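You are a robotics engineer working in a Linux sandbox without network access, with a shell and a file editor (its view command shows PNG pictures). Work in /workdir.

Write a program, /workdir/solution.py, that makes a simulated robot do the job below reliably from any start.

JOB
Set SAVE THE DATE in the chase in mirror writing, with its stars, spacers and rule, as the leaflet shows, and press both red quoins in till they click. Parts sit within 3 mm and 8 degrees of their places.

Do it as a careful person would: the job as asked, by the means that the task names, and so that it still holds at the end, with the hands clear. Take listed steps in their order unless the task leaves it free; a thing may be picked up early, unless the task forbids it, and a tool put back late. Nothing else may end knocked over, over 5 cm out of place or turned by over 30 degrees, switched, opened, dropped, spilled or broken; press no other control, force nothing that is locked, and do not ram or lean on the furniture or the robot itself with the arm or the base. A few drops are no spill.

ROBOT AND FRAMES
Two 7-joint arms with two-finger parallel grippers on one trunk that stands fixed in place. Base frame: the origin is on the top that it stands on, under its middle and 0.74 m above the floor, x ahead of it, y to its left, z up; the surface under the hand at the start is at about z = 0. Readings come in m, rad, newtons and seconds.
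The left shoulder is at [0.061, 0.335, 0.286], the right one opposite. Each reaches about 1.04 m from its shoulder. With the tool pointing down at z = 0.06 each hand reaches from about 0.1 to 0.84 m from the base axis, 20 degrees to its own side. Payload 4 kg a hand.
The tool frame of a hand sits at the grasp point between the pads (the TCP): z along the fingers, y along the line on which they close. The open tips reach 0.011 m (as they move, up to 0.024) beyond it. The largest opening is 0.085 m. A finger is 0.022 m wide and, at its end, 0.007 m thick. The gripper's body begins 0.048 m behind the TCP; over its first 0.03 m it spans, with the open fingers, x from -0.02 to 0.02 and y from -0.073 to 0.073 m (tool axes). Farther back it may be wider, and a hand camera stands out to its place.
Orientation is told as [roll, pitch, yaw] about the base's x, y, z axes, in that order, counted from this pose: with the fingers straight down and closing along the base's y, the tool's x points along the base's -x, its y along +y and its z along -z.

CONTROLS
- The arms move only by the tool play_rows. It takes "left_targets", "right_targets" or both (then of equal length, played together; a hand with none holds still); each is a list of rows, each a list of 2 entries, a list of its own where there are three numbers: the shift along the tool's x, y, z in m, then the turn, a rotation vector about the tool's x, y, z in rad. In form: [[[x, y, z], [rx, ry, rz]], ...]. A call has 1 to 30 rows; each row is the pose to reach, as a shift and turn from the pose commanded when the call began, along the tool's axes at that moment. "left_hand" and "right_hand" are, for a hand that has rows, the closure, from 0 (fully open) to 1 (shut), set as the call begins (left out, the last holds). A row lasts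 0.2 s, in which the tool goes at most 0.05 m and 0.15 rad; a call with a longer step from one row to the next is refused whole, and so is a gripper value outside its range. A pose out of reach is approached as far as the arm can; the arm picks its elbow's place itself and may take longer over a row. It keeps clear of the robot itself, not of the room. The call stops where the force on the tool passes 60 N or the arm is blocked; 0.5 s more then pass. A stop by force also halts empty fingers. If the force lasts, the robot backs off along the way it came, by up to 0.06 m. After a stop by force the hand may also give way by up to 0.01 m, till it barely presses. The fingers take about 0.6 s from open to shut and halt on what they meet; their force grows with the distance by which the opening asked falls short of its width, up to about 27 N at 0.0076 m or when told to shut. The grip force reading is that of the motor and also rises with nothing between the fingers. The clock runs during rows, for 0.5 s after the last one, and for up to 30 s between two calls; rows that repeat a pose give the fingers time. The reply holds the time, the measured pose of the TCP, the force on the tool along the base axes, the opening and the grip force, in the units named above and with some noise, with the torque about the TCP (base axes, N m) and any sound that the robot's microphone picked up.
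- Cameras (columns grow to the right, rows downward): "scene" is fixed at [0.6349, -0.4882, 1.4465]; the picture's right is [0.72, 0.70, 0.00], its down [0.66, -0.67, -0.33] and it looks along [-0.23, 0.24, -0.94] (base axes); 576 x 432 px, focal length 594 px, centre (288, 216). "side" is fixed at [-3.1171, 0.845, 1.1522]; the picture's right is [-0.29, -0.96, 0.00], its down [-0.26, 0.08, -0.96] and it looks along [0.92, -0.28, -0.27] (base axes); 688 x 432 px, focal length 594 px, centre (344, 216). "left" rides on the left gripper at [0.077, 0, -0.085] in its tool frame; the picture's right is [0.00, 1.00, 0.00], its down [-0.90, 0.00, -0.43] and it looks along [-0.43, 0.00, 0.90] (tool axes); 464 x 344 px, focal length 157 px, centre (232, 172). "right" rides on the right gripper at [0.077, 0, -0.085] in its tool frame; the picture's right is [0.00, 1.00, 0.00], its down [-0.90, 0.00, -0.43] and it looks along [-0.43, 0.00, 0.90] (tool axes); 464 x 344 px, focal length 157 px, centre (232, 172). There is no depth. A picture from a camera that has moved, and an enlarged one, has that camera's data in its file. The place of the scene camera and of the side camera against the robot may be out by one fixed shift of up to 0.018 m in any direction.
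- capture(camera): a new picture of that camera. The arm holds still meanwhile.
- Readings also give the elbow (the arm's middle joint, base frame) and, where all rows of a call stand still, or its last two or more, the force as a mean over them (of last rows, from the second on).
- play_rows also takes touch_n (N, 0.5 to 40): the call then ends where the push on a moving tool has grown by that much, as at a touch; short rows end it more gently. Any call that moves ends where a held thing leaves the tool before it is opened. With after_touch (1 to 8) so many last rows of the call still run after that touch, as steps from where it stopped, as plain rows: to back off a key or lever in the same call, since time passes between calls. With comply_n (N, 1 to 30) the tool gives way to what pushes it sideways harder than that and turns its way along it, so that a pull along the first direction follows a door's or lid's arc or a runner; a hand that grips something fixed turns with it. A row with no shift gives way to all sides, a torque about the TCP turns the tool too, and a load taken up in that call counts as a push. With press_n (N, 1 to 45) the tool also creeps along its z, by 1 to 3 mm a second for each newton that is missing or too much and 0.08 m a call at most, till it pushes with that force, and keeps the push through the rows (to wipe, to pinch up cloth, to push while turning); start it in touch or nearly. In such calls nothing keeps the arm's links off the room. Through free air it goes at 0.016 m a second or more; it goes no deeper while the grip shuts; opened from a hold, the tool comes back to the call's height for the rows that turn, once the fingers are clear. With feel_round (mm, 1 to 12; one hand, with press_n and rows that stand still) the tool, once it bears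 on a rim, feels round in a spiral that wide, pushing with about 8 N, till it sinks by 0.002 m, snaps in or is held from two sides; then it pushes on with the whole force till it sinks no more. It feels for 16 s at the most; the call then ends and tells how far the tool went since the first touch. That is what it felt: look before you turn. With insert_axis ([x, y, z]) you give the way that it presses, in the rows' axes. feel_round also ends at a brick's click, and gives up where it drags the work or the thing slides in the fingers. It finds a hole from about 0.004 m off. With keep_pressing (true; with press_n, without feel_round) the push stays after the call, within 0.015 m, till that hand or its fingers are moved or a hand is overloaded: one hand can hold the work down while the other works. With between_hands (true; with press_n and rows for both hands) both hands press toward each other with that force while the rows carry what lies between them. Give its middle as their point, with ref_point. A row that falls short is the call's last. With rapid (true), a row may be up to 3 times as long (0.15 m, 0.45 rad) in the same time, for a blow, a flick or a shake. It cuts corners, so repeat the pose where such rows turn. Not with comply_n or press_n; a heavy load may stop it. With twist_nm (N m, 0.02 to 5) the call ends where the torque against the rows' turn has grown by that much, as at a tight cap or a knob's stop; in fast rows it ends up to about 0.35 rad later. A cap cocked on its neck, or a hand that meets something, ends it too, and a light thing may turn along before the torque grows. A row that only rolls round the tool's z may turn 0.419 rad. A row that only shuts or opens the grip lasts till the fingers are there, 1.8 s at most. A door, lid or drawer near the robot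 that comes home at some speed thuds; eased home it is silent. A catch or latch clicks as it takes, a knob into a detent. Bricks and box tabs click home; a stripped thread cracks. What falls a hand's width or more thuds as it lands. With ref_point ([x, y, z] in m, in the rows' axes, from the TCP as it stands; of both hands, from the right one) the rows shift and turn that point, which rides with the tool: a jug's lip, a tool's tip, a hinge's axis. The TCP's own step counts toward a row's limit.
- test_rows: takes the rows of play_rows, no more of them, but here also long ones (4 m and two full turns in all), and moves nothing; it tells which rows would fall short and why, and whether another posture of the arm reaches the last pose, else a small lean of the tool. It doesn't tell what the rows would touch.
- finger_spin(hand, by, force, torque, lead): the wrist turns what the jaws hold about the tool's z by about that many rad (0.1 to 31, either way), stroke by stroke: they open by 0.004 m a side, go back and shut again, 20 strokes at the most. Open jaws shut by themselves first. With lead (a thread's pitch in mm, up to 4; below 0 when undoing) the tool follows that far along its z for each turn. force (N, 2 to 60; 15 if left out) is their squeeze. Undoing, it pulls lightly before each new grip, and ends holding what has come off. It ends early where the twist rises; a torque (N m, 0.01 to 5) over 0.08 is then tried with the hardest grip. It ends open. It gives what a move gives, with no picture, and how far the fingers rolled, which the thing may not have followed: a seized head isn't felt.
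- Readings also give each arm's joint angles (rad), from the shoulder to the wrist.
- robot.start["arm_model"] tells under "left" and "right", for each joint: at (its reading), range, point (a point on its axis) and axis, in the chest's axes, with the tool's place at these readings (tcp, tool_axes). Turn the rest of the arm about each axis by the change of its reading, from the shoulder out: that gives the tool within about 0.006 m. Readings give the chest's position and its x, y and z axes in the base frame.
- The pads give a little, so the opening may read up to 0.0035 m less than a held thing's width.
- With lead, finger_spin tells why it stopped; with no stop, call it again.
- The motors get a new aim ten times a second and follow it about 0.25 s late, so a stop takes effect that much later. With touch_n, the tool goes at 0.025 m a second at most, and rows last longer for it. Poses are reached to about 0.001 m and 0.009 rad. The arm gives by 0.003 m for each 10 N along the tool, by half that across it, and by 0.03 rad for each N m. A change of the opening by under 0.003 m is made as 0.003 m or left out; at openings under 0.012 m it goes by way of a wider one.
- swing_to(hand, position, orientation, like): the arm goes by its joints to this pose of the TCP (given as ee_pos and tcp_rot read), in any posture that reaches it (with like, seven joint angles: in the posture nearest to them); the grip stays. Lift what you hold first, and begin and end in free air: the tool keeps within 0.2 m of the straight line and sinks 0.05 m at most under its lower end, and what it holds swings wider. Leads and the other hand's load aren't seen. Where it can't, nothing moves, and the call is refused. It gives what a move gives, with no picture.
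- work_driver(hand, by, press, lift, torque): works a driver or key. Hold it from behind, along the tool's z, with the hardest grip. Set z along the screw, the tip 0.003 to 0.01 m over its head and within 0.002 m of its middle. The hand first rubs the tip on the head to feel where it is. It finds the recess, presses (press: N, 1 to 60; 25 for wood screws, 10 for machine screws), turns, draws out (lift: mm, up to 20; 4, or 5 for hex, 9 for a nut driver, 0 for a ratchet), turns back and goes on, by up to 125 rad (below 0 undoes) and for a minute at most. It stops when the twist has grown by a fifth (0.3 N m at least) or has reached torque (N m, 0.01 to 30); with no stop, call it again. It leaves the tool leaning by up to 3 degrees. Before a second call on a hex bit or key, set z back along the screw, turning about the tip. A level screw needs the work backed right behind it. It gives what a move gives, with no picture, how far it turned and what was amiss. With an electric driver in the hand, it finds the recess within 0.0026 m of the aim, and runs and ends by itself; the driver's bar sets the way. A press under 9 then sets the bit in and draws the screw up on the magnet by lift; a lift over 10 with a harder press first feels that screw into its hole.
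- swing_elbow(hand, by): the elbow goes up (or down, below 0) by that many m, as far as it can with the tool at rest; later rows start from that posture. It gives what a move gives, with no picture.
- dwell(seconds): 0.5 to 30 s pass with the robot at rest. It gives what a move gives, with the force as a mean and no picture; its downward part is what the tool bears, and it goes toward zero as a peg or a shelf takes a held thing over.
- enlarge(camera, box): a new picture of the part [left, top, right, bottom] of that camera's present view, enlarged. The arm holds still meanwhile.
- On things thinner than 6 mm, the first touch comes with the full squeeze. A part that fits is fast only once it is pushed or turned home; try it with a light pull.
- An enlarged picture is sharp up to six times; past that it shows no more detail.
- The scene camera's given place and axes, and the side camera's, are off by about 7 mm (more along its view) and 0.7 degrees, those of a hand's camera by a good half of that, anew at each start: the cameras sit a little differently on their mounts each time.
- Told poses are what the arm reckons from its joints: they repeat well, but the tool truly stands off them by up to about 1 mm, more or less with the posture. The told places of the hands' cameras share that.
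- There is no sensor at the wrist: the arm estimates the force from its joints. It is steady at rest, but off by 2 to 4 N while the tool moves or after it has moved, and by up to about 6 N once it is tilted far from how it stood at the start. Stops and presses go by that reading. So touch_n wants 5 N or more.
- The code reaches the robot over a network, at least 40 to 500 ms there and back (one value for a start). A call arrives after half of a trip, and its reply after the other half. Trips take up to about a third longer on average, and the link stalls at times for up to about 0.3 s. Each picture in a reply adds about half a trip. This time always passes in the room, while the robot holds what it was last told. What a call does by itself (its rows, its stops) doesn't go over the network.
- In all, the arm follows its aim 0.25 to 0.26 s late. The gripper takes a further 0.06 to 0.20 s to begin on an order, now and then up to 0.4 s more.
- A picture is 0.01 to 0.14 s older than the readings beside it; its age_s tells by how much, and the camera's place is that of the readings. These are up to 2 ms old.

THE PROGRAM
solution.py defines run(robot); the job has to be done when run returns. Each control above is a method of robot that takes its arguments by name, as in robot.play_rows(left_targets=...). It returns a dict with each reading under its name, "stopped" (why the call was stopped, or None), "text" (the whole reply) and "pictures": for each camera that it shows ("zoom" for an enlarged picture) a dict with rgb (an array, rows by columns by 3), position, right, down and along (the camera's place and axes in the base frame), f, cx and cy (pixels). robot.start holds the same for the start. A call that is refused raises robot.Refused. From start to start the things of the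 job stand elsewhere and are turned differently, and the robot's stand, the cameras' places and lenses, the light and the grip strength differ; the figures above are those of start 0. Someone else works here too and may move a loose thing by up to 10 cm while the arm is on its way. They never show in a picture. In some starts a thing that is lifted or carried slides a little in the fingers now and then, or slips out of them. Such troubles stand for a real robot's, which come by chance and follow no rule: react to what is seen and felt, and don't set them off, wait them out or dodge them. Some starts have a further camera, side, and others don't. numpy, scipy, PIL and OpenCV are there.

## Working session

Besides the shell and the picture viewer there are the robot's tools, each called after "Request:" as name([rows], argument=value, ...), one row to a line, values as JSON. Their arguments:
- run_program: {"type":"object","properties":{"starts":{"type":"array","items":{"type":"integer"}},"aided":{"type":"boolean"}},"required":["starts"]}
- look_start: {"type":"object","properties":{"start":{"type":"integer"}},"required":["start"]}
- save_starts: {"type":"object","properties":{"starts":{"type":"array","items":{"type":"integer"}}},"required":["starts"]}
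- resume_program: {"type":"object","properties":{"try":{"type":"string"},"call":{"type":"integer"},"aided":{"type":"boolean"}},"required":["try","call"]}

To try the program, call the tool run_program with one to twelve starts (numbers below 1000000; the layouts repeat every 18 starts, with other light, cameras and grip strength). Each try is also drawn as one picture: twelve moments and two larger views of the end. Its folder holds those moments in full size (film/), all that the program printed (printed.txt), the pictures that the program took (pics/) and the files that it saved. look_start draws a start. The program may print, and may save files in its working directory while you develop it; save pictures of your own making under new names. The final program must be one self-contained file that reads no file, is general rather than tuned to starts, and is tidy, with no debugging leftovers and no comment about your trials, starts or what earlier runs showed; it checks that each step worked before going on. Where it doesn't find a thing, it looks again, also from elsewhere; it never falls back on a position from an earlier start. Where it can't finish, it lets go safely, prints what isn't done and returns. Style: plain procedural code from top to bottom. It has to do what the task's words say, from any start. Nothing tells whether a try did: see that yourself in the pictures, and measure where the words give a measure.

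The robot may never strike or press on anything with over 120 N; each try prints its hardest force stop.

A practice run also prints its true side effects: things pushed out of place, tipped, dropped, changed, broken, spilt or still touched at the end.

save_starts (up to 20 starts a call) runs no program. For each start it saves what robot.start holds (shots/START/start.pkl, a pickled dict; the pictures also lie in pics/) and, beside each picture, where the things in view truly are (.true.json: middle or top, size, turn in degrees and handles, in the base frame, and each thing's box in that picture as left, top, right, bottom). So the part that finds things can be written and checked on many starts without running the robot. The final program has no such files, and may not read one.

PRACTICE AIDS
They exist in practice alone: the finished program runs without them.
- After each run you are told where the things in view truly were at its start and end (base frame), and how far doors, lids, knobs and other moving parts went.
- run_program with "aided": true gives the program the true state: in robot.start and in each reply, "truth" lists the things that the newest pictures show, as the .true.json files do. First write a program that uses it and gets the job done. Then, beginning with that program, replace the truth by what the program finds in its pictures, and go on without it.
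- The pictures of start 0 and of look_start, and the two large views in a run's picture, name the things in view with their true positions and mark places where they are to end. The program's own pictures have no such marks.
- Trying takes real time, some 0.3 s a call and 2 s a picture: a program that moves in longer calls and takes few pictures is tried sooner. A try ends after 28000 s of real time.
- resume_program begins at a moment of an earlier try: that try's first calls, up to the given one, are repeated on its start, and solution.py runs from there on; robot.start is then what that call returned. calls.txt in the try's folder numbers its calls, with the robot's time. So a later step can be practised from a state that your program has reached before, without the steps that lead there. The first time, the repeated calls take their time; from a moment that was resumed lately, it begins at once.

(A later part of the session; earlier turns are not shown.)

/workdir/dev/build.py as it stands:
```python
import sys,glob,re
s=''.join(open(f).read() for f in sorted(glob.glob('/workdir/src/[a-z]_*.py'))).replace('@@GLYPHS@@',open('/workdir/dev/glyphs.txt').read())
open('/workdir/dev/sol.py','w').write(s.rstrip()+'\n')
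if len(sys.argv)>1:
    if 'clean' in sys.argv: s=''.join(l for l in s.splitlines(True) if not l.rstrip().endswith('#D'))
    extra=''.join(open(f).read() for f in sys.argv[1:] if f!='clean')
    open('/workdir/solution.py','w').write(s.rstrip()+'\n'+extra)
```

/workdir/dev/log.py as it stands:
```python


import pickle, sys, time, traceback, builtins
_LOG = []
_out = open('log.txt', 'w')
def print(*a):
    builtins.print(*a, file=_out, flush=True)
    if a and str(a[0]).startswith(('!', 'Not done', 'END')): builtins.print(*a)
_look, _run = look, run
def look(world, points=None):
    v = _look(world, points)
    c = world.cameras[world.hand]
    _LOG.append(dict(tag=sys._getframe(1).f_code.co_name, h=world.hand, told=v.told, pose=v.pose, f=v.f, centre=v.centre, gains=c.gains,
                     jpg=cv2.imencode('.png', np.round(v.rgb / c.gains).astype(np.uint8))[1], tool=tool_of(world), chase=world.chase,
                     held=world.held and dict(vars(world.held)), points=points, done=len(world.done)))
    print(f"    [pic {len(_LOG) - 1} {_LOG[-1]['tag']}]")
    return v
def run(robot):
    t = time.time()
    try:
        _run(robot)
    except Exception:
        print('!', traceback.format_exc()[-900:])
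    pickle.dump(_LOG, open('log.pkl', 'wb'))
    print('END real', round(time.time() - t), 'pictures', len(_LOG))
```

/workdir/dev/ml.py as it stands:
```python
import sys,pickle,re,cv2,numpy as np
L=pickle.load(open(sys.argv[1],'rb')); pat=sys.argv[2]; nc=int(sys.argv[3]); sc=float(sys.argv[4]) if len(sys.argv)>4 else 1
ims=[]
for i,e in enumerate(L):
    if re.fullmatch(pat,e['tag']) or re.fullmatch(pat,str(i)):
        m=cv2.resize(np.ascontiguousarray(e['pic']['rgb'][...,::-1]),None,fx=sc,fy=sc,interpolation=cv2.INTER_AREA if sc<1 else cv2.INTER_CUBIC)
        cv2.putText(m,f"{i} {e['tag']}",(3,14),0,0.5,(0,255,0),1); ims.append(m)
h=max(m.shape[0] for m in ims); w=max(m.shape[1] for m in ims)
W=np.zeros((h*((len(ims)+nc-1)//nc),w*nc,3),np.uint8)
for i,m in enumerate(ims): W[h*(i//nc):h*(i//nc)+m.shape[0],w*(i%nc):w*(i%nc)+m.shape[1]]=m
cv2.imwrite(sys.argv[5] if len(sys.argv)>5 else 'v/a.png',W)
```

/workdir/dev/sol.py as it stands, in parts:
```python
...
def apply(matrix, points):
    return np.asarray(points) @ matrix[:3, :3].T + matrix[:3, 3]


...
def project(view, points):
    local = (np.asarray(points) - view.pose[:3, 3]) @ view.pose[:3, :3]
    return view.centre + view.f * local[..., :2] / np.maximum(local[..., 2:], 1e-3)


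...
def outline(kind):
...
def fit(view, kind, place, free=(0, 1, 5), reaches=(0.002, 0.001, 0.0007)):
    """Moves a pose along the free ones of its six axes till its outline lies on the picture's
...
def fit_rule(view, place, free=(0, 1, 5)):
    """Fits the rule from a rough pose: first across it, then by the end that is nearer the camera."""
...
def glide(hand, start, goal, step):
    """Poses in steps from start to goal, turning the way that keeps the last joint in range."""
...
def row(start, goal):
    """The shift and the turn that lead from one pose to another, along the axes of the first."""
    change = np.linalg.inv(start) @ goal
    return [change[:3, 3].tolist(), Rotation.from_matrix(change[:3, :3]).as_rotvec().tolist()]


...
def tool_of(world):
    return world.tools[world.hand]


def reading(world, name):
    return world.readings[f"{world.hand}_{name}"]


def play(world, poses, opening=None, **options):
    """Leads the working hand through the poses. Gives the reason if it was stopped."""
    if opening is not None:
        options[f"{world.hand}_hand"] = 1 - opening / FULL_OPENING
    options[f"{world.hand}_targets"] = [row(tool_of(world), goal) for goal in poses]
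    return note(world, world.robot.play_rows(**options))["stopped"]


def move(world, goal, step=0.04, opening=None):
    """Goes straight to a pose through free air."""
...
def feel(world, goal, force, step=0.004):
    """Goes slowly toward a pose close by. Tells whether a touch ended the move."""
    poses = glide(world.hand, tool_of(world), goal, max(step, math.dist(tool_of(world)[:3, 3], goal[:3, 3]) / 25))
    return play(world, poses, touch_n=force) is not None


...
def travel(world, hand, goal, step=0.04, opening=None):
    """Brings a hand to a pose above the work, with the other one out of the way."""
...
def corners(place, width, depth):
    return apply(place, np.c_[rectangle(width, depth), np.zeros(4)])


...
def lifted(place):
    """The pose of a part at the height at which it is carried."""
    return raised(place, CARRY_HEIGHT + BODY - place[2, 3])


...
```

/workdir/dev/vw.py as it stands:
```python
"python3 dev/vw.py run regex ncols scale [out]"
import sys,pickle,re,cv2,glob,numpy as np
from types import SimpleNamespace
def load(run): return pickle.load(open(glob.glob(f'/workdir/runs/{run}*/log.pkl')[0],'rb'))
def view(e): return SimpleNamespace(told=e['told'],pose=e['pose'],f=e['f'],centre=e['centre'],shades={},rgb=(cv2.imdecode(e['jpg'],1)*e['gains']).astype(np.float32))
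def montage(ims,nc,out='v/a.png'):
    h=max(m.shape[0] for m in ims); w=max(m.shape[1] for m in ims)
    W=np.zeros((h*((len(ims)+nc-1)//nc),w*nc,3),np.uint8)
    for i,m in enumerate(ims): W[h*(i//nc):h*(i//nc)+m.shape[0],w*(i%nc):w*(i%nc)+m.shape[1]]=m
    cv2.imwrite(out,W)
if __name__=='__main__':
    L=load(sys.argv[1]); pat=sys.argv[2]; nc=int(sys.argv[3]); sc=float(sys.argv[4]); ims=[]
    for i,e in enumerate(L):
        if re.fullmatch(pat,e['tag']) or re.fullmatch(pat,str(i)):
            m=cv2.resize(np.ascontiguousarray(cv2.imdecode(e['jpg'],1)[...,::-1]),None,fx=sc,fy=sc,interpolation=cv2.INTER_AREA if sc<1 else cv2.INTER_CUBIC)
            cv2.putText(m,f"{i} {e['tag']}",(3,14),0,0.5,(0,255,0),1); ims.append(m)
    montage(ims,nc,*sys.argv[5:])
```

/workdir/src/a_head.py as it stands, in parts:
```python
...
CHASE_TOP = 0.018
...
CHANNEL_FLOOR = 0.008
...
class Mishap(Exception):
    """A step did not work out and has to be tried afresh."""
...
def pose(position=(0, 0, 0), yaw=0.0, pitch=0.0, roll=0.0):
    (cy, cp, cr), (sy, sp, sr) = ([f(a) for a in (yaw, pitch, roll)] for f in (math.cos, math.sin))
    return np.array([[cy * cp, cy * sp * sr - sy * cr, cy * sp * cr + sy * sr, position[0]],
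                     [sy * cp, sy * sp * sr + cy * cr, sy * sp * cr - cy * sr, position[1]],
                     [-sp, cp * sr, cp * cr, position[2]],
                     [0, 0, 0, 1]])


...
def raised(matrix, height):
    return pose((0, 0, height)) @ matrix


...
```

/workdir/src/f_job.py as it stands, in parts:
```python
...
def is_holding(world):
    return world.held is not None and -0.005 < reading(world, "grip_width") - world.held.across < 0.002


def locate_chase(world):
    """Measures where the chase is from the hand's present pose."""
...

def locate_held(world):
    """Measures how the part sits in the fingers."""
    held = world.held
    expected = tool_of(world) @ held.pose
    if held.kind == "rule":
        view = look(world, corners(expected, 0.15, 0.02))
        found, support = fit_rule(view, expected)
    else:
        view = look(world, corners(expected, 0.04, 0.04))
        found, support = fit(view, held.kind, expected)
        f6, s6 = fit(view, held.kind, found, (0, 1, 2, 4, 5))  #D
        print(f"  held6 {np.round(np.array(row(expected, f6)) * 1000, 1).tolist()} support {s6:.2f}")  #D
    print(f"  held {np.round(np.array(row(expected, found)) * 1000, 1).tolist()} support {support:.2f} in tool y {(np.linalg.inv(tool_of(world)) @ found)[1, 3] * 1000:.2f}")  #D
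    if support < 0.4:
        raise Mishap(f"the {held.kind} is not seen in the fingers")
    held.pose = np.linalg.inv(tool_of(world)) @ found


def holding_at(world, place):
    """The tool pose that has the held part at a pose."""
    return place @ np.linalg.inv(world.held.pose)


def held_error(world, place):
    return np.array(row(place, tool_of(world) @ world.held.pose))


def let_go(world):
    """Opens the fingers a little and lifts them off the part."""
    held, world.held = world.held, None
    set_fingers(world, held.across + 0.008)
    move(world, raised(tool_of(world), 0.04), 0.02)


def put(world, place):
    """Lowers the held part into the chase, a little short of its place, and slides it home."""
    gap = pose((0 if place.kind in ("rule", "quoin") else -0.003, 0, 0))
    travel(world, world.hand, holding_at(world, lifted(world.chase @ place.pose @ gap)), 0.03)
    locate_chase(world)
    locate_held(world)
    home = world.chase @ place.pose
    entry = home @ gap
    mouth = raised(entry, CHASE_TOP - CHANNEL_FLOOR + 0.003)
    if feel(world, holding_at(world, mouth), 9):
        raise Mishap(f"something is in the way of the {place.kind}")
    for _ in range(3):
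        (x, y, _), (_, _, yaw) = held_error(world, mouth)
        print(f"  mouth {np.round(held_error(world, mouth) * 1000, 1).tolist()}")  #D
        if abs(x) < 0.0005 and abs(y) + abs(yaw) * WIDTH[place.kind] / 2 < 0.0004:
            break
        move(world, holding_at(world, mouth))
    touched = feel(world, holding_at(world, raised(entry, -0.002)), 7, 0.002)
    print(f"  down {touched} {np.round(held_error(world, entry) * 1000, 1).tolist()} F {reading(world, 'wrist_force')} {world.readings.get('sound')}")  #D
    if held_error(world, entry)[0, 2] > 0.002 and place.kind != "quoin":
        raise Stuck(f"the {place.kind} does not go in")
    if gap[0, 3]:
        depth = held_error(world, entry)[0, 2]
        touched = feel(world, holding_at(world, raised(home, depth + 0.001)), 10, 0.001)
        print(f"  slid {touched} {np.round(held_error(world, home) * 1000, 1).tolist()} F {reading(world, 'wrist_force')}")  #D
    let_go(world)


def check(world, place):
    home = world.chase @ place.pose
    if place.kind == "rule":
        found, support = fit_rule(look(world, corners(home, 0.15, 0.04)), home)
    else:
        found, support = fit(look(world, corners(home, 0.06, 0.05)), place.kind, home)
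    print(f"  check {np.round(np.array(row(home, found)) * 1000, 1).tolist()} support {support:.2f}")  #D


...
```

View /workdir/v/a.png

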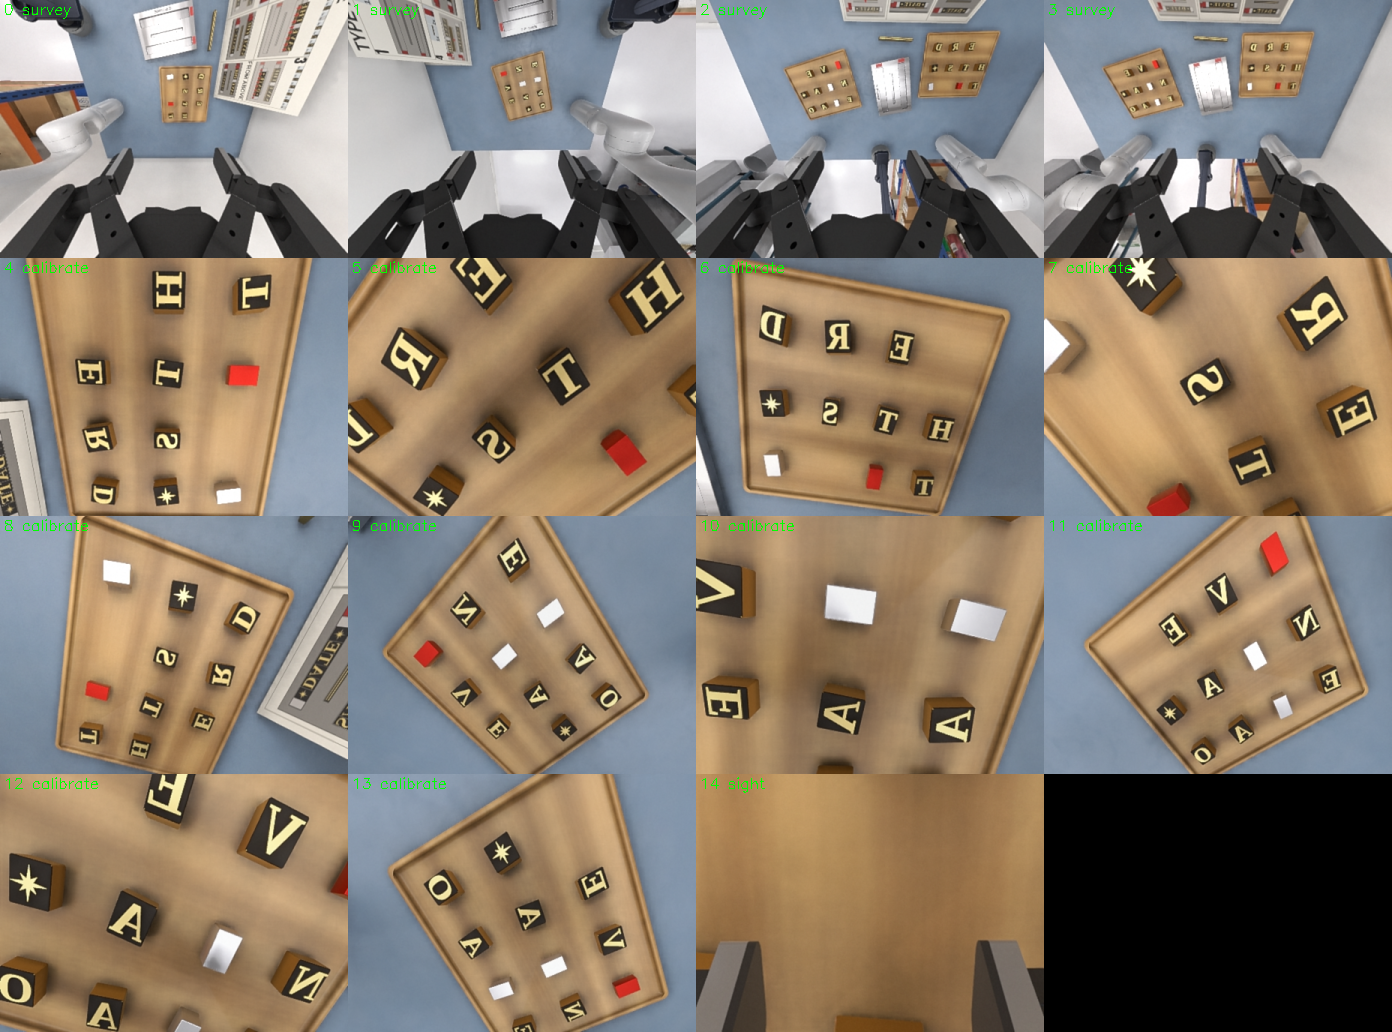

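```bash
cd /workdir && sed -i "s#glob.glob(f'/workdir/runs/{run}\*/log.pkl')#sorted(glob.glob(f'/workdir/runs/{run}/log.pkl')+glob.glob(f'/workdir/runs/{run}_*/log.pkl'))#" dev/vw.py && python3 dev/vw.py 010_start1 '(1[5-8]|3[2-9]|4[0-3])' 4 0.7; python3 dev/vw.py 010_start10 '(3[5-9]|4[0-9])' 5 0.6 v/b.png
```

```text
(no output)
```

View /workdir/v/a.png

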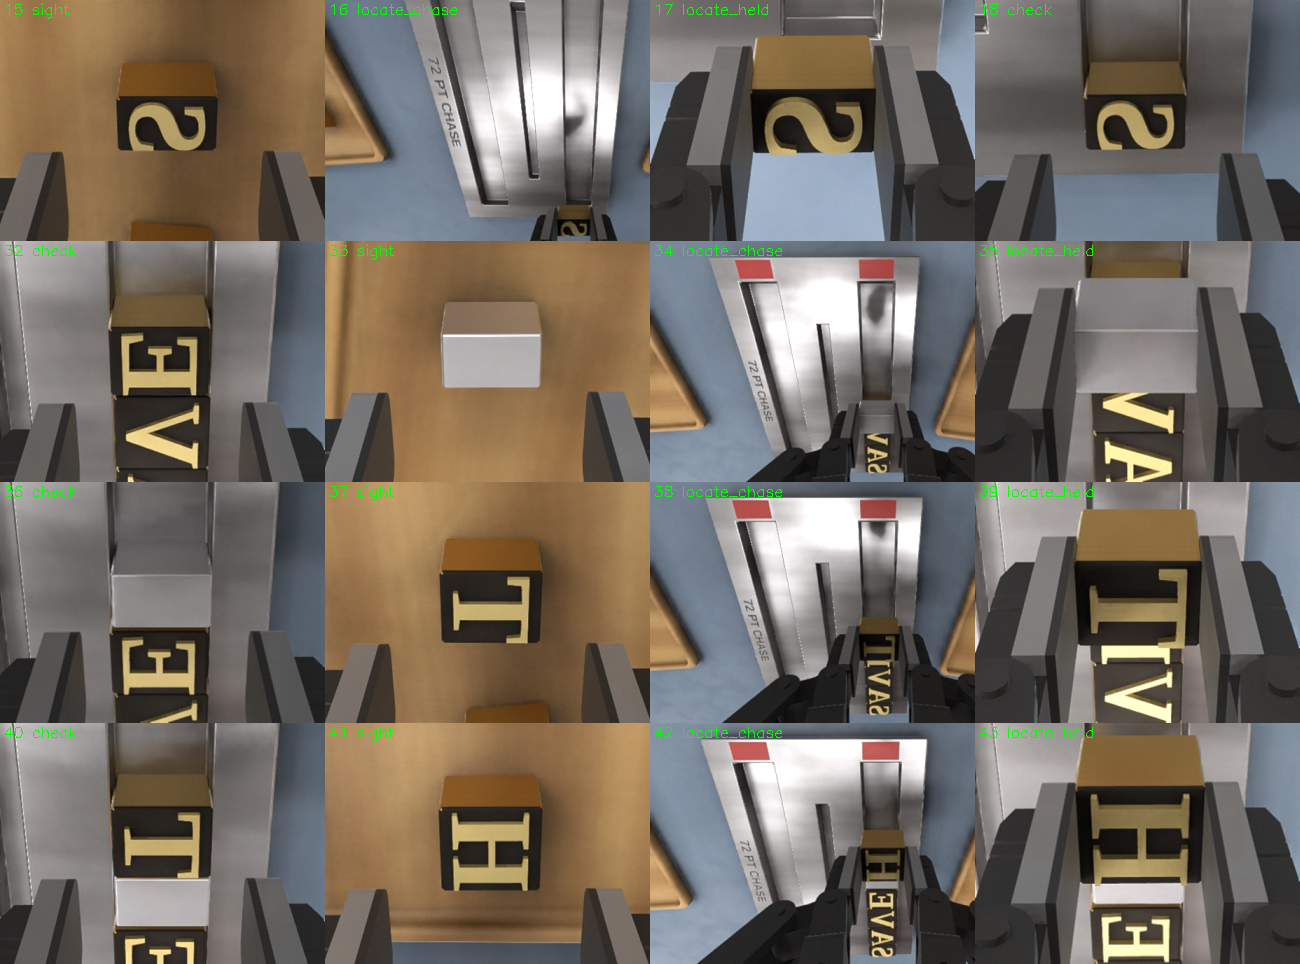

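View /workdir/v/b.png

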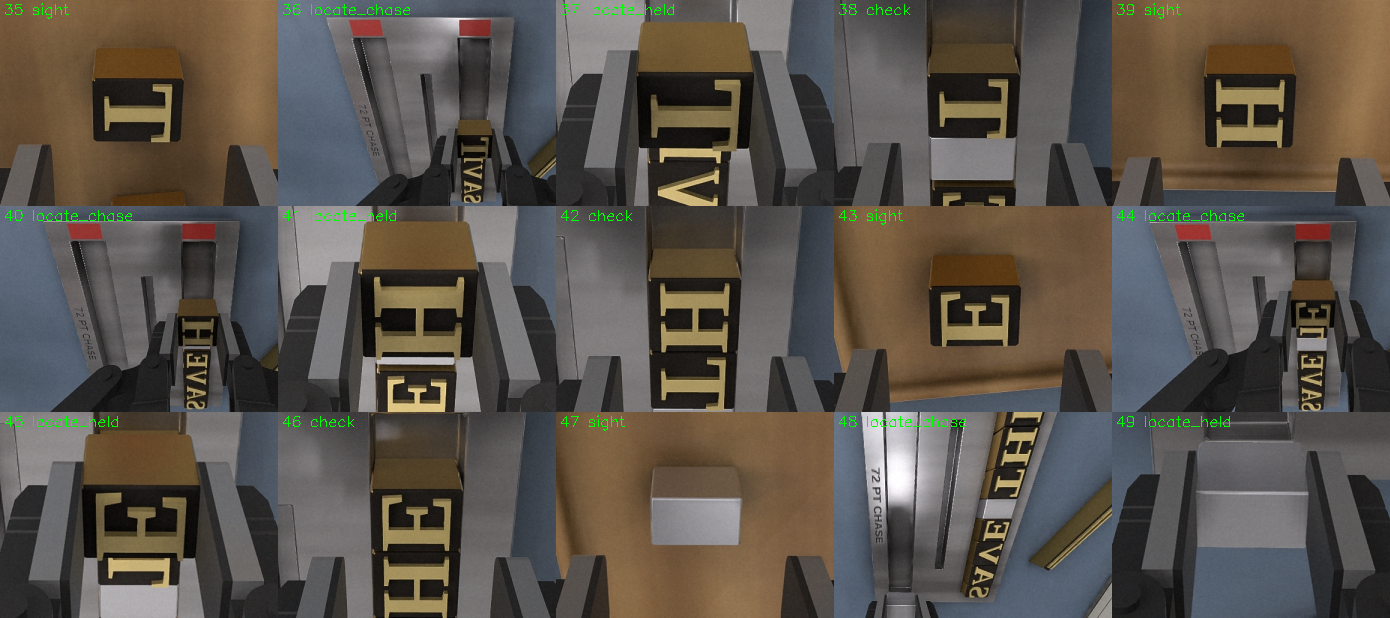

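```bash
cd /workdir && python3 dev/ml.py runs/005_start1/log.pkl 'Qside|spside|Tside' 3 0.8 v/a.png; cat > dev/t7.py <<'E'
import sys,pickle,time; sys.path.insert(0,'dev')
from sol import *
from vw import *
def overlay(v,kind,place,sc=2,im=None,col=(0,255,0)):
    if im is None:
        im=np.ascontiguousarray(np.clip(v.rgb,0,255).astype(np.uint8)[...,::-1]); im=cv2.resize(im,None,fx=sc,fy=sc,interpolation=cv2.INTER_CUBIC)
    for n,p,t in outline(kind):
        for q in (project(v,apply(place,p))+.5)*sc-.5: cv2.circle(im,tuple(np.round(q*16).astype(int)),14,col,-1,cv2.LINE_AA,4)
    return im
if __name__=='__main__':
  ims=[]
  for run,ids in (('010_start1',(21,35,43)),('010_start10',(37,45,49))):
    L=load(run)
    for i in ids:
        e=L[i]; v=view(e); k=e['held']['kind']; P=e['tool']@e['held']['pose']
        p,s=fit(v,k,P); p6,s=fit(v,k,p,(0,1,2,4,5))
        ims.append(overlay(v,k,p6,1.5,overlay(v,k,P,1.5,col=(0,0,255)))[:400,130:570])
  montage(ims,3,'v/b.png')
E
python3 dev/t7.py
```

```text
(no output)
```

View /workdir/v/a.png

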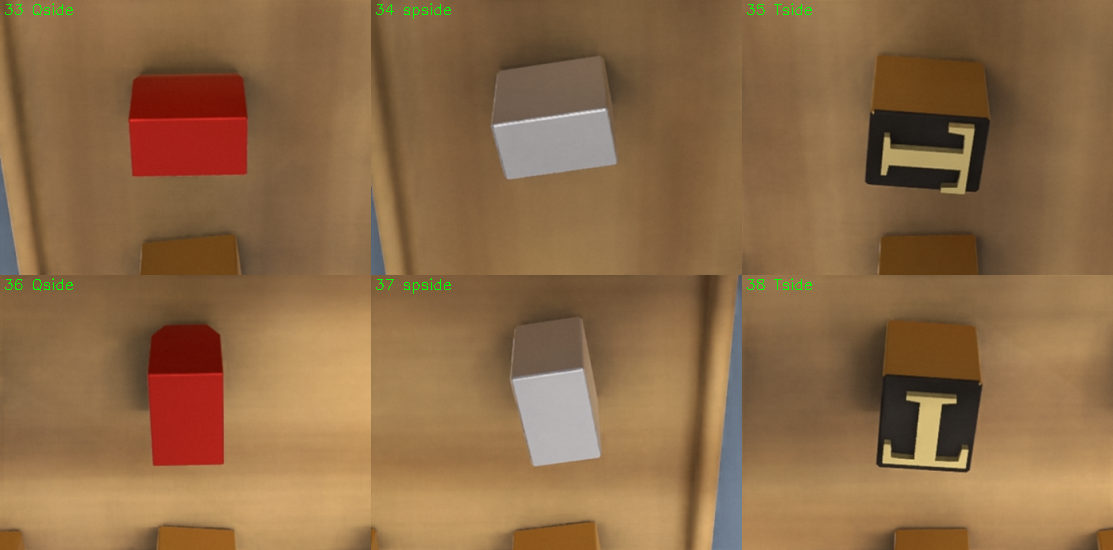

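View /workdir/v/b.png

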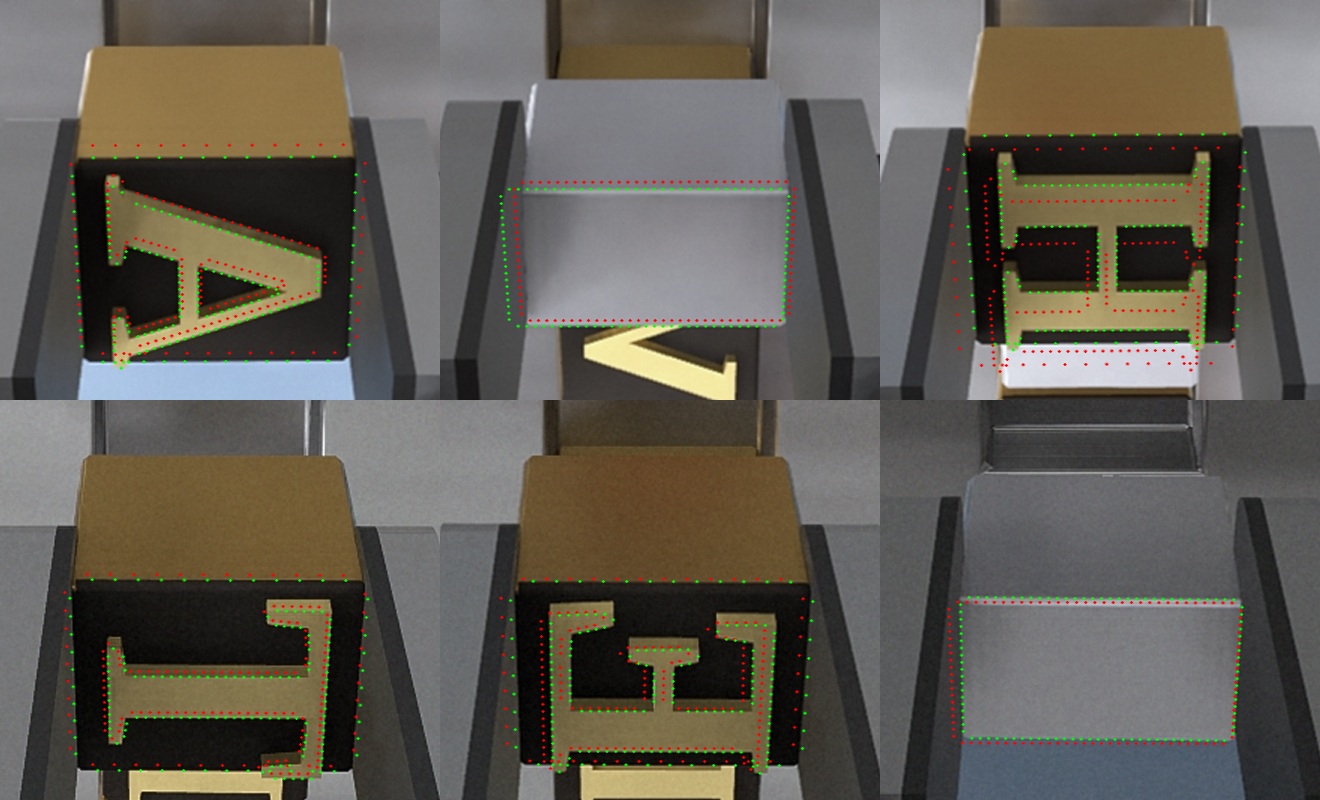

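```bash
cd /workdir && python3 - <<'E'
s=open('src/f_job.py').read()
a=s.index('def locate_held'); b=s.index('def holding_at')
s=s[:a]+'''def locate_held(world):
    """Measures how the part sits in the fingers, where it may have sunk and tilted."""
    held = world.held
    expected = tool_of(world) @ held.pose
    if held.kind == "rule":
        view = look(world, corners(expected, 0.15, 0.02))
        found, support = fit_rule(view, expected)
        f6, s6 = fit(view, held.kind, found, (0, 1, 2, 4, 5))  #D
        print(f"  held6 {np.round(np.array(row(expected, f6)) * 1000, 1).tolist()} support {s6:.2f}")  #D
    else:
        view = look(world, corners(raised(expected, -0.003), 0.04, 0.04))
        found, support = max((fit(view, held.kind, raised(expected, -sunk), (1, 2, 5), (0.001, 0.0007))
                              for sunk in np.arange(-0.0015, 0.007, 0.0015)), key=lambda result: result[1])
        tilted, more = fit(view, held.kind, found, (1, 2, 4, 5))
        print(f"  tilted {np.round(np.array(row(expected, tilted)) * 1000, 1).tolist()} support {more:.2f}")  #D
        if more > support + 0.05 and abs(row(found, tilted)[1][1]) > 0.06:
            found, support = tilted, more
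    print(f"  held {np.round(np.array(row(expected, found)) * 1000, 1).tolist()} support {support:.2f} in tool y {(np.linalg.inv(tool_of(world)) @ found)[1, 3] * 1000:.2f}")  #D
    if support < 0.4:
        raise Mishap(f"the {held.kind} is not seen in the fingers")
    held.pose = np.linalg.inv(tool_of(world)) @ found
    held.pose[1, 3] = np.clip(held.pose[1, 3], -0.0004, 0.0004)


'''+s[b:]
a=s.index('def put('); b=s.index('def check(')
s=s[:a]+'''def lower(world, entry, seated):
    """Lowers the held part into the chase till it is no higher than seated above its place.
    Where it catches on the rim, it is tried a little to either side."""
    for aside in (0, 0.001, -0.001, 0.002, -0.002):
        aim = entry @ pose((0, aside, 0))
        mouth = raised(aim, CHASE_TOP - CHANNEL_FLOOR + 0.003)
        if feel(world, holding_at(world, mouth), 9) and held_error(world, mouth)[0, 2] > 0.002:
            raise Mishap(f"something is in the way of the {world.held.kind}")
        print(f"  mouth {np.round(held_error(world, mouth) * 1000, 1).tolist()}")  #D
        touched = feel(world, holding_at(world, raised(aim, -0.002)), 7, 0.002)
        for _ in range(3):
            height = held_error(world, entry)[0, 2]
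            print(f"  down {touched} {np.round(held_error(world, entry) * 1000, 1).tolist()} F {reading(world, 'wrist_force')}")  #D
            if not is_holding(world):
                raise Mishap(f"the {world.held.kind} has left the fingers")
            if height < seated:
                return
            touched = feel(world, raised(tool_of(world), -height - 0.002), 11, 0.002)
            if held_error(world, entry)[0, 2] > max(height - 0.0005, seated):
                print(f"  stays {np.round(held_error(world, entry) * 1000, 1).tolist()}")  #D
                break
        move(world, raised(tool_of(world), CHASE_TOP - CHANNEL_FLOOR + 0.003 - held_error(world, entry)[0, 2]))
    raise Mishap(f"the {world.held.kind} does not go in")


def put(world, place):
    """Sets the held part into the chase, a little short of its place, and slides it home."""
    slides = place.kind not in ("rule", "quoin")
    gap = pose((-0.004 * slides, 0, 0))
    travel(world, world.hand, holding_at(world, lifted(world.chase @ place.pose @ gap)), 0.03)
    locate_chase(world)
    locate_held(world)
    home = world.chase @ place.pose
    lower(world, home @ gap, 0.0075 if place.kind == "quoin" else 0.004)
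    if slides:
        start = raised(tool_of(world), 0.001)
        goal = pose(home[:3, 0] * (0.001 - held_error(world, home)[0, 0])) @ start
        touched = play(world, [start] + glide(world.hand, start, goal, 0.0015), touch_n=9)
        print(f"  slid {touched is not None} {np.round(held_error(world, home) * 1000, 1).tolist()} F {reading(world, 'wrist_force')}")  #D
    let_go(world)


'''+s[b:]
open('src/f_job.py','w').write(s)
E
python3 dev/build.py dev/log.py
```

```text
(no output)
```

Request:
run_program(starts=[1,10,5,8])

```text
start 1: the program ran to its end; ended at 522 s after 334 calls; force stops 0; side effects: none; picture: runs/011_start1/film.png
truly, at the start (base frame, m): type chase middle [0.327, -0.04, 0.009], turned -169.0 degrees; letter s block middle [0.404, -0.248, 0.017], turned -90.0 degrees; letter a block middle [0.26, 0.252, 0.017], turned -68.0 degrees; letter v block middle [0.402, 0.229, 0.017], turned -78.0 degrees; letter e block middle [0.387, 0.285, 0.017], turned -74.0 degrees; spacer block middle [0.337, -0.191, 0.015], turned -80.0 degrees; letter t block middle [0.404, -0.306, 0.017], turned -95.0 degrees; letter h block middle [0.405, -0.364, 0.017], turned -89.0 degrees; letter e block middle [0.47, -0.305, 0.017], turned -90.0 degrees; spacer block middle [0.338, 0.213, 0.015], turned -76.0 degrees; star block middle [0.309, 0.325, 0.017], turned -71.0 degrees; letter d block middle [0.469, -0.189, 0.017], turned -98.0 degrees; letter a block middle [0.323, 0.269, 0.017], turned -81.0 degrees; letter t block middle [0.339, -0.365, 0.017], turned -83.0 degrees; letter e block middle [0.289, 0.14, 0.017], turned -82.0 degrees; star block middle [0.403, -0.19, 0.017], turned -81.0 degrees
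truly, at the end (base frame, m): type chase middle [0.327, -0.04, 0.009], turned -169.0 degrees; letter s block middle [0.254, -0.096, 0.02], turned -169.0 degrees; letter a block middle [0.273, -0.092, 0.02], turned -169.0 degrees; letter v block middle [0.295, -0.088, 0.02], turned -169.0 degrees; letter e block middle [0.342, 0.006, 0.02], turned -169.0 degrees; spacer block middle [0.382, 0.013, 0.018], turned 11.0 degrees; letter t block middle [0.352, -0.077, 0.02], turned -169.0 degrees; letter h block middle [0.374, -0.074, 0.02], turned -169.0 degrees; letter e block middle [0.395, -0.069, 0.02], turned -170.0 degrees; spacer block middle [0.239, -0.014, 0.018], turned -169.0 degrees; star block middle [0.363, 0.01, 0.02], turned -169.0 degrees; letter d block middle [0.279, -0.006, 0.02], turned -169.0 degrees; letter a block middle [0.301, -0.002, 0.02], turned -169.0 degrees; letter t block middle [0.322, 0.002, 0.02], turned -169.0 degrees; letter e block middle [0.316, -0.084, 0.02], turned -169.0 degrees; star block middle [0.258, -0.009, 0.02], turned -169.0 degrees
END real 777 pictures 93

start 10: the program ran to its end; ended at 726 s after 490 calls; force stops 0; side effects: none; picture: runs/011_start10/film.png
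truly, at the start (base frame, m): type chase middle [0.332, -0.022, 0.009], turned -89.0 degrees; letter s block middle [0.304, -0.324, 0.017], turned -65.0 degrees; letter a block middle [0.318, 0.332, 0.017], turned -106.0 degrees; letter v block middle [0.416, 0.226, 0.017], turned -116.0 degrees; letter e block middle [0.439, 0.279, 0.017], turned -113.0 degrees; spacer block middle [0.219, -0.3, 0.015], turned -55.0 degrees; letter t block middle [0.329, -0.376, 0.017], turned -70.0 degrees; letter h block middle [0.354, -0.428, 0.017], turned -64.0 degrees; letter e block middle [0.388, -0.347, 0.017], turned -65.0 degrees; spacer block middle [0.356, 0.253, 0.015], turned -115.0 degrees; star block middle [0.402, 0.359, 0.017], turned -109.0 degrees; letter d block middle [0.338, -0.243, 0.017], turned -73.0 degrees; letter a block middle [0.379, 0.306, 0.017], turned -119.0 degrees; letter t block middle [0.295, -0.457, 0.017], turned -58.0 degrees; letter e block middle [0.272, 0.226, 0.017], turned -120.0 degrees; star block middle [0.279, -0.271, 0.017], turned -56.0 degrees
truly, at the end (base frame, m): type chase middle [0.332, -0.022, 0.009], turned -89.0 degrees; letter s block middle [0.376, -0.103, 0.02], turned -89.0 degrees; letter a block middle [0.375, -0.084, 0.02], turned -89.0 degrees; letter v block middle [0.375, -0.061, 0.02], turned -89.0 degrees; letter e block middle [0.374, -0.039, 0.02], turned -89.0 degrees; spacer block middle [0.289, 0.042, 0.018], turned -89.0 degrees; letter t block middle [0.374, -0.003, 0.02], turned -89.0 degrees; letter h block middle [0.374, 0.019, 0.02], turned -89.0 degrees; letter e block middle [0.29, 0.001, 0.02], turned -89.0 degrees; spacer block middle [0.374, -0.022, 0.018], turned -89.0 degrees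; star block middle [0.289, 0.022, 0.02], turned -89.0 degrees; letter d block middle [0.291, -0.063, 0.02], turned -89.0 degrees; letter a block middle [0.29, -0.041, 0.02], turned -89.0 degrees; letter t block middle [0.291, -0.019, 0.02], turned -89.0 degrees; letter e block middle [0.373, 0.041, 0.02], turned -89.0 degrees; star block middle [0.291, -0.085, 0.02], turned -89.0 degrees
! mishap at 230.8: the E is not seen in the fingers
! mishap at 493.5: something is in the way of the quoin
! mishap at 508.9: the quoin is not where it was
! mishap at 582.9: the quoin is not where it was
! mishap at 596.9: the quoin is not where it was
! mishap at 617.3: the quoin is not where it was
! mishap at 638.4: the quoin is not where it was
! mishap at 646.1: the quoin is not where it was
! mishap at 660.0: the quoin is not where it was
! mishap at 684.2: the quoin is not where it was
! mishap at 710.5: the quoin is not where it was
! mishap at 718.4: the quoin is not where it was
! mishap at 726.2: the quoin is not where it was
! Traceback (most recent call last):
  File "solution.py", line 1255, in run
    _run(robot)
    ~~~~^^^^^^^
  File "solution.py", line 1230, in run
    fill(world, place)
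    ~~~~^^^^^^^^^^^^^^
  File "solution.py", line 1209, in fill
    raise Stuck(f"the {place.kind} cannot be set")
<run_path>.Stuck: the quoin cannot be set

END real 991 pictures 145

start 5: the program ran to its end; ended at 469 s after 238 calls; force stops 0; side effects: none; picture: runs/011_start5/film.png
truly, at the start (base frame, m): type chase middle [0.269, 0.174, 0.009], turned -169.0 degrees; letter s block middle [0.243, -0.087, 0.017], turned -101.0 degrees; letter a block middle [0.31, 0.466, 0.017], turned -78.0 degrees; letter v block middle [0.446, 0.418, 0.017], turned -88.0 degrees; letter e block middle [0.442, 0.476, 0.017], turned -85.0 degrees; spacer block middle [0.188, -0.018, 0.015], turned -91.0 degrees; letter t block middle [0.233, -0.144, 0.017], turned -106.0 degrees; letter h block middle [0.222, -0.201, 0.017], turned -100.0 degrees; letter e block middle [0.297, -0.156, 0.017], turned -101.0 degrees; spacer block middle [0.381, 0.413, 0.015], turned -87.0 degrees; star block middle [0.372, 0.529, 0.017], turned -81.0 degrees; letter d block middle [0.318, -0.042, 0.017], turned -109.0 degrees; letter a block middle [0.376, 0.471, 0.017], turned -91.0 degrees; letter t block middle [0.157, -0.189, 0.017], turned -94.0 degrees; letter e block middle [0.319, 0.35, 0.017], turned -92.0 degrees; star block middle [0.253, -0.03, 0.017], turned -92.0 degrees
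truly, at the end (base frame, m): type chase middle [0.269, 0.174, 0.009], turned -169.0 degrees; letter s block middle [0.197, 0.117, 0.02], turned -169.0 degrees; letter a block middle [0.31, 0.466, 0.017], turned -78.0 degrees; letter v block middle [0.239, 0.125, 0.02], turned -169.0 degrees; letter e block middle [0.339, 0.145, 0.02], turned -169.0 degrees; spacer block middle [0.277, 0.133, 0.018], turned -169.0 degrees; letter t block middle [0.295, 0.136, 0.02], turned -169.0 degrees; letter h block middle [0.317, 0.141, 0.02], turned -169.0 degrees; letter e block middle [0.297, -0.156, 0.017], turned -101.0 degrees; spacer block middle [0.381, 0.413, 0.015], turned -87.0 degrees; star block middle [0.372, 0.529, 0.017], turned -81.0 degrees; letter d block middle [0.318, -0.042, 0.017], turned -109.0 degrees; letter a block middle [0.216, 0.121, 0.02], turned -169.0 degrees; letter t block middle [0.157, -0.189, 0.017], turned -94.0 degrees; letter e block middle [0.26, 0.129, 0.02], turned -169.0 degrees; star block middle [0.253, -0.03, 0.017], turned -92.0 degrees
! mishap at 185.0: stopped in row 8 (left hand): the held thing left the tool; the commanded pose is now the measured one
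! mishap at 221.9: the spacer is not where it was
! mishap at 357.9: the arm falls short
! mishap at 362.3: the spacer is not where it was
! mishap at 382.5: the arm falls short
! mishap at 387.0: the spacer is not where it was
! mishap at 391.2: the arm falls short
! mishap at 397.6: the spacer is not where it was
! mishap at 419.1: the spacer is not where it was
! mishap at 440.9: the spacer is not where it was
! mishap at 462.2: the spacer is not where it was
! mishap at 468.4: the spacer is not where it was
! Traceback (most recent call last):
  File "solution.py", line 1255, in run
    _run(robot)
    ~~~~^^^^^^^
  File "solution.py", line 1230, in run
    fill(world, place)
    ~~~~^^^^^^^^^^^^^^
  File "solution.py", line 1209, in fill
    raise Stuck(f"the {place.kind} cannot be set")
<run_path>.Stuck: the spacer cannot be set

END real 590 pictures 66

start 8: the program ran to its end; ended at 754 s after 408 calls; force stops 0; side effects: none; picture: runs/011_start8/film.png
truly, at the start (base frame, m): type chase middle [0.284, 0.002, 0.009], turned -82.0 degrees; letter s block middle [0.254, -0.248, 0.017], turned -83.0 degrees; letter a block middle [0.215, 0.342, 0.017], turned -93.0 degrees; letter v block middle [0.334, 0.261, 0.017], turned -103.0 degrees; letter e block middle [0.345, 0.318, 0.017], turned -99.0 degrees; spacer block middle [0.181, -0.199, 0.015], turned -73.0 degrees; letter t block middle [0.261, -0.305, 0.017], turned -88.0 degrees; letter h block middle [0.269, -0.363, 0.017], turned -82.0 degrees; letter e block middle [0.327, -0.297, 0.017], turned -83.0 degrees; spacer block middle [0.269, 0.273, 0.015], turned -101.0 degrees; star block middle [0.29, 0.387, 0.017], turned -95.0 degrees; letter d block middle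 [0.311, -0.182, 0.017], turned -91.0 degrees; letter a block middle [0.28, 0.33, 0.017], turned -106.0 degrees; letter t block middle [0.204, -0.372, 0.017], turned -76.0 degrees; letter e block middle [0.194, 0.228, 0.017], turned -107.0 degrees; star block middle [0.246, -0.19, 0.017], turned -74.0 degrees
truly, at the end (base frame, m): type chase middle [0.284, 0.002, 0.009], turned -82.0 degrees; letter s block middle [0.337, -0.073, 0.02], turned -82.0 degrees; letter a block middle [0.245, -0.022, 0.02], turned -82.0 degrees; letter v block middle [0.331, -0.031, 0.02], turned -82.0 degrees; letter e block middle [0.316, 0.07, 0.02], turned -82.0 degrees; spacer block middle [0.254, -0.085, 0.018], turned -82.0 degrees; letter t block middle [0.322, 0.026, 0.02], turned -82.0 degrees; letter h block middle [0.319, 0.048, 0.02], turned -82.0 degrees; letter e block middle [0.328, -0.01, 0.02], turned -82.0 degrees; spacer block middle [0.325, 0.008, 0.018], turned -82.0 degrees; star block middle [0.235, 0.04, 0.02], turned 98.0 degrees; letter d block middle [0.248, -0.044, 0.02], turned -82.0 degrees; letter a block middle [0.334, -0.054, 0.02], turned -82.0 degrees; letter t block middle [0.242, -0.001, 0.02], turned -82.0 degrees; letter e block middle [0.239, 0.019, 0.02], turned -82.0 degrees; star block middle [0.251, -0.066, 0.02], turned -82.0 degrees
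! mishap at 128.6: the A is not where it was
! mishap at 137.3: the fingers met something above the A
! mishap at 506.1: stopped in row 4 (left hand): the held thing left the tool; the commanded pose is now the measured one
! mishap at 528.8: the star is not seen in the fingers
! mishap at 651.5: something is in the way of the quoin
END real 1042 pictures 105
```

```bash
cd /workdir && sed -n '/^rule/,$p' runs/011_start1/log.txt | grep -v travel | sed -e "s/'chest[^']*',//g; s/'[a-z]*_\(tcp_rot\|elbow\|moment\|finger_force\|grip_width\)[^']*',//g" | cut -c1-330; python3 dev/vw.py 011_start1 '(7[89]|8[0-9]|9[0-2])' 5 0.6
```

```text
rule: left cost 0.08 lean 0.00 turn 0.0 relay False clock 418.7
    [pic 79 sight]
  seen rule off [-8.6 -5.6  0. ] turn -0.1
  gripped 0.008 err [[0.7, -0.4, 0.3], [-1.0, 5.0, -3.6]]
    [pic 80 locate_chase]
  chase off [-0.49 -0.26] turn 0.19 support 0.40
    [pic 81 locate_held]
  held6 [[0.5, -1.4, -6.9], [0.1, -72.6, 6.5]] support 0.76
  held [[-1.5, -1.1, 0.0], [-0.0, -0.0, 2.8]] support 0.66 in tool y -0.65
  mouth [[-0.6, 0.5, 0.1], [2.0, 2.0, 1.1]]
  down True [[-0.3, 0.2, 2.5], [2.0, 2.0, -0.9]] F [1.2, -0.4, -0.7]
    [pic 82 check]
  check [[0.3, 0.2, 0.0], [0.0, 0.0, 0.1]] support 0.98
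quoin: left cost 0.00 lean 0.00 turn 0.0 relay False clock 440.2
    [pic 83 sight]
  seen quoin off [ 0.1 -0.6 -0. ] turn -0.1
  gripped 0.0253 err [[0.2, -0.1, -0.2], [0.0, 0.0, -4.1]]
    [pic 84 locate_chase]
  chase off [ 0.73 -1.12] turn -0.12 support 0.43
    [pic 85 locate_held]
  tilted [[0.1, -1.1, -4.4], [-3.8, -280.2, -28.3]] support 0.63
  held [[0.1, -1.1, -4.4], [-3.8, -280.2, -28.3]] support 0.63 in tool y -0.93
  mouth [[-0.2, -0.8, -0.8], [-5.1, 3.7, -0.5]]
  down True [[0.3, 0.5, 6.2], [4.6, -1.0, -1.2]] F [0.4, 0.6, 1.1]
    [pic 86 check]
  check [[0.1, 1.1, 0.0], [0.0, 0.0, 37.6]] support 0.85
  press True z 1.0 ['clock: 465.8',  'left_wrist_force: [-0.9, -0.5, 2.2]',       'head pan, tilt: [-0.106, 1.201]', "stopped in row 18 (left hand): the force on the tool changed by as much as was asked; the commanded pose now lies on the row's line, as far along as the tool got"]
  press True z 0.9 ['clock: 468.2',  'left_wrist_force: [-0.7, -0.5, 2.3]',       'head pan, tilt: [-0.106, 1.201]', "stopped in row 9 (left hand): the force on the tool changed by as much as was asked; the commanded pose now lies on the row's line, as far along as the tool got"]
  press True z 1.2 ['clock: 470.4',  'left_wrist_force: [-0.1, -0.4, 1.6]',       'head pan, tilt: [-0.106, 1.201]', "stopped in row 8 (left hand): the force on the tool changed by as much as was asked; the commanded pose now lies on the row's line, as far along as the tool got"]
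  press True z 1.2 ['clock: 472.6',  'left_wrist_force: [0.5, -0.6, 1.3]',       'head pan, tilt: [-0.106, 1.201]', "stopped in row 8 (left hand): the force on the tool changed by as much as was asked; the commanded pose now lies on the row's line, as far along as the tool got"]
    [pic 87 check]
  check [[-0.1, 1.2, 0.0], [0.0, 0.0, 21.0]] support 0.80
quoin: right cost 0.20 lean 0.00 turn 0.0 relay False clock 475.0
    [pic 88 sight]
  seen quoin off [ 0.3 -0.4 -0. ] turn 0.5
  gripped 0.0253 err [[0.3, 0.4, 0.6], [2.0, 5.0, -0.2]]
    [pic 89 locate_chase]
  chase off [1.39 1.46] turn 0.06 support 0.53
    [pic 90 locate_held]
  tilted [[0.9, 0.5, -2.4], [-0.2, -547.4, 10.9]] support 0.59
  held [[0.9, 0.5, -2.4], [-0.2, -547.4, 10.9]] support 0.59 in tool y 0.17
  mouth [[0.2, 0.4, 0.9], [4.2, -4.4, -2.0]]
  down True [[0.7, 0.5, 3.2], [5.1, -6.4, -2.5]] F [-0.7, -1.5, 0.2]
    [pic 91 check]
  check [[1.5, 0.1, 0.0], [0.0, 0.0, -3.4]] support 0.50
  press True z 9.3 ['clock: 508.5',  'right_wrist_force: [-0.2, -2.0, -0.9]',       'head pan, tilt: [-0.106, 1.201]', "stopped in row 10 (right hand): the force on the tool changed by as much as was asked; the commanded pose now lies on the row's line, as far along as the tool got"]
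  press True z 9.2 ['clock: 510.6',  'right_wrist_force: [-0.3, -1.9, -0.7]',       'head pan, tilt: [-0.106, 1.201]', "stopped in row 8 (right hand): the force on the tool changed by as much as was asked; the commanded pose now lies on the row's line, as far along as the tool got"]
  press True z 9.2 ['clock: 512.7',  'right_wrist_force: [-0.6, -2.2, -0.4]',       'head pan, tilt: [-0.106, 1.201]', "stopped in row 7 (right hand): the force on the tool changed by as much as was asked; the commanded pose now lies on the row's line, as far along as the tool got"]
  press True z 9.2 ['clock: 514.8',  'right_wrist_force: [-0.4, -2.1, 0.2]',       'head pan, tilt: [-0.106, 1.201]', "stopped in row 8 (right hand): the force on the tool changed by as much as was asked; the commanded pose now lies on the row's line, as far along as the tool got"]
    [pic 92 check]
  check [[1.9, -0.2, 0.0], [0.0, 0.0, -7.5]] support 0.50
END real 777 pictures 93
```

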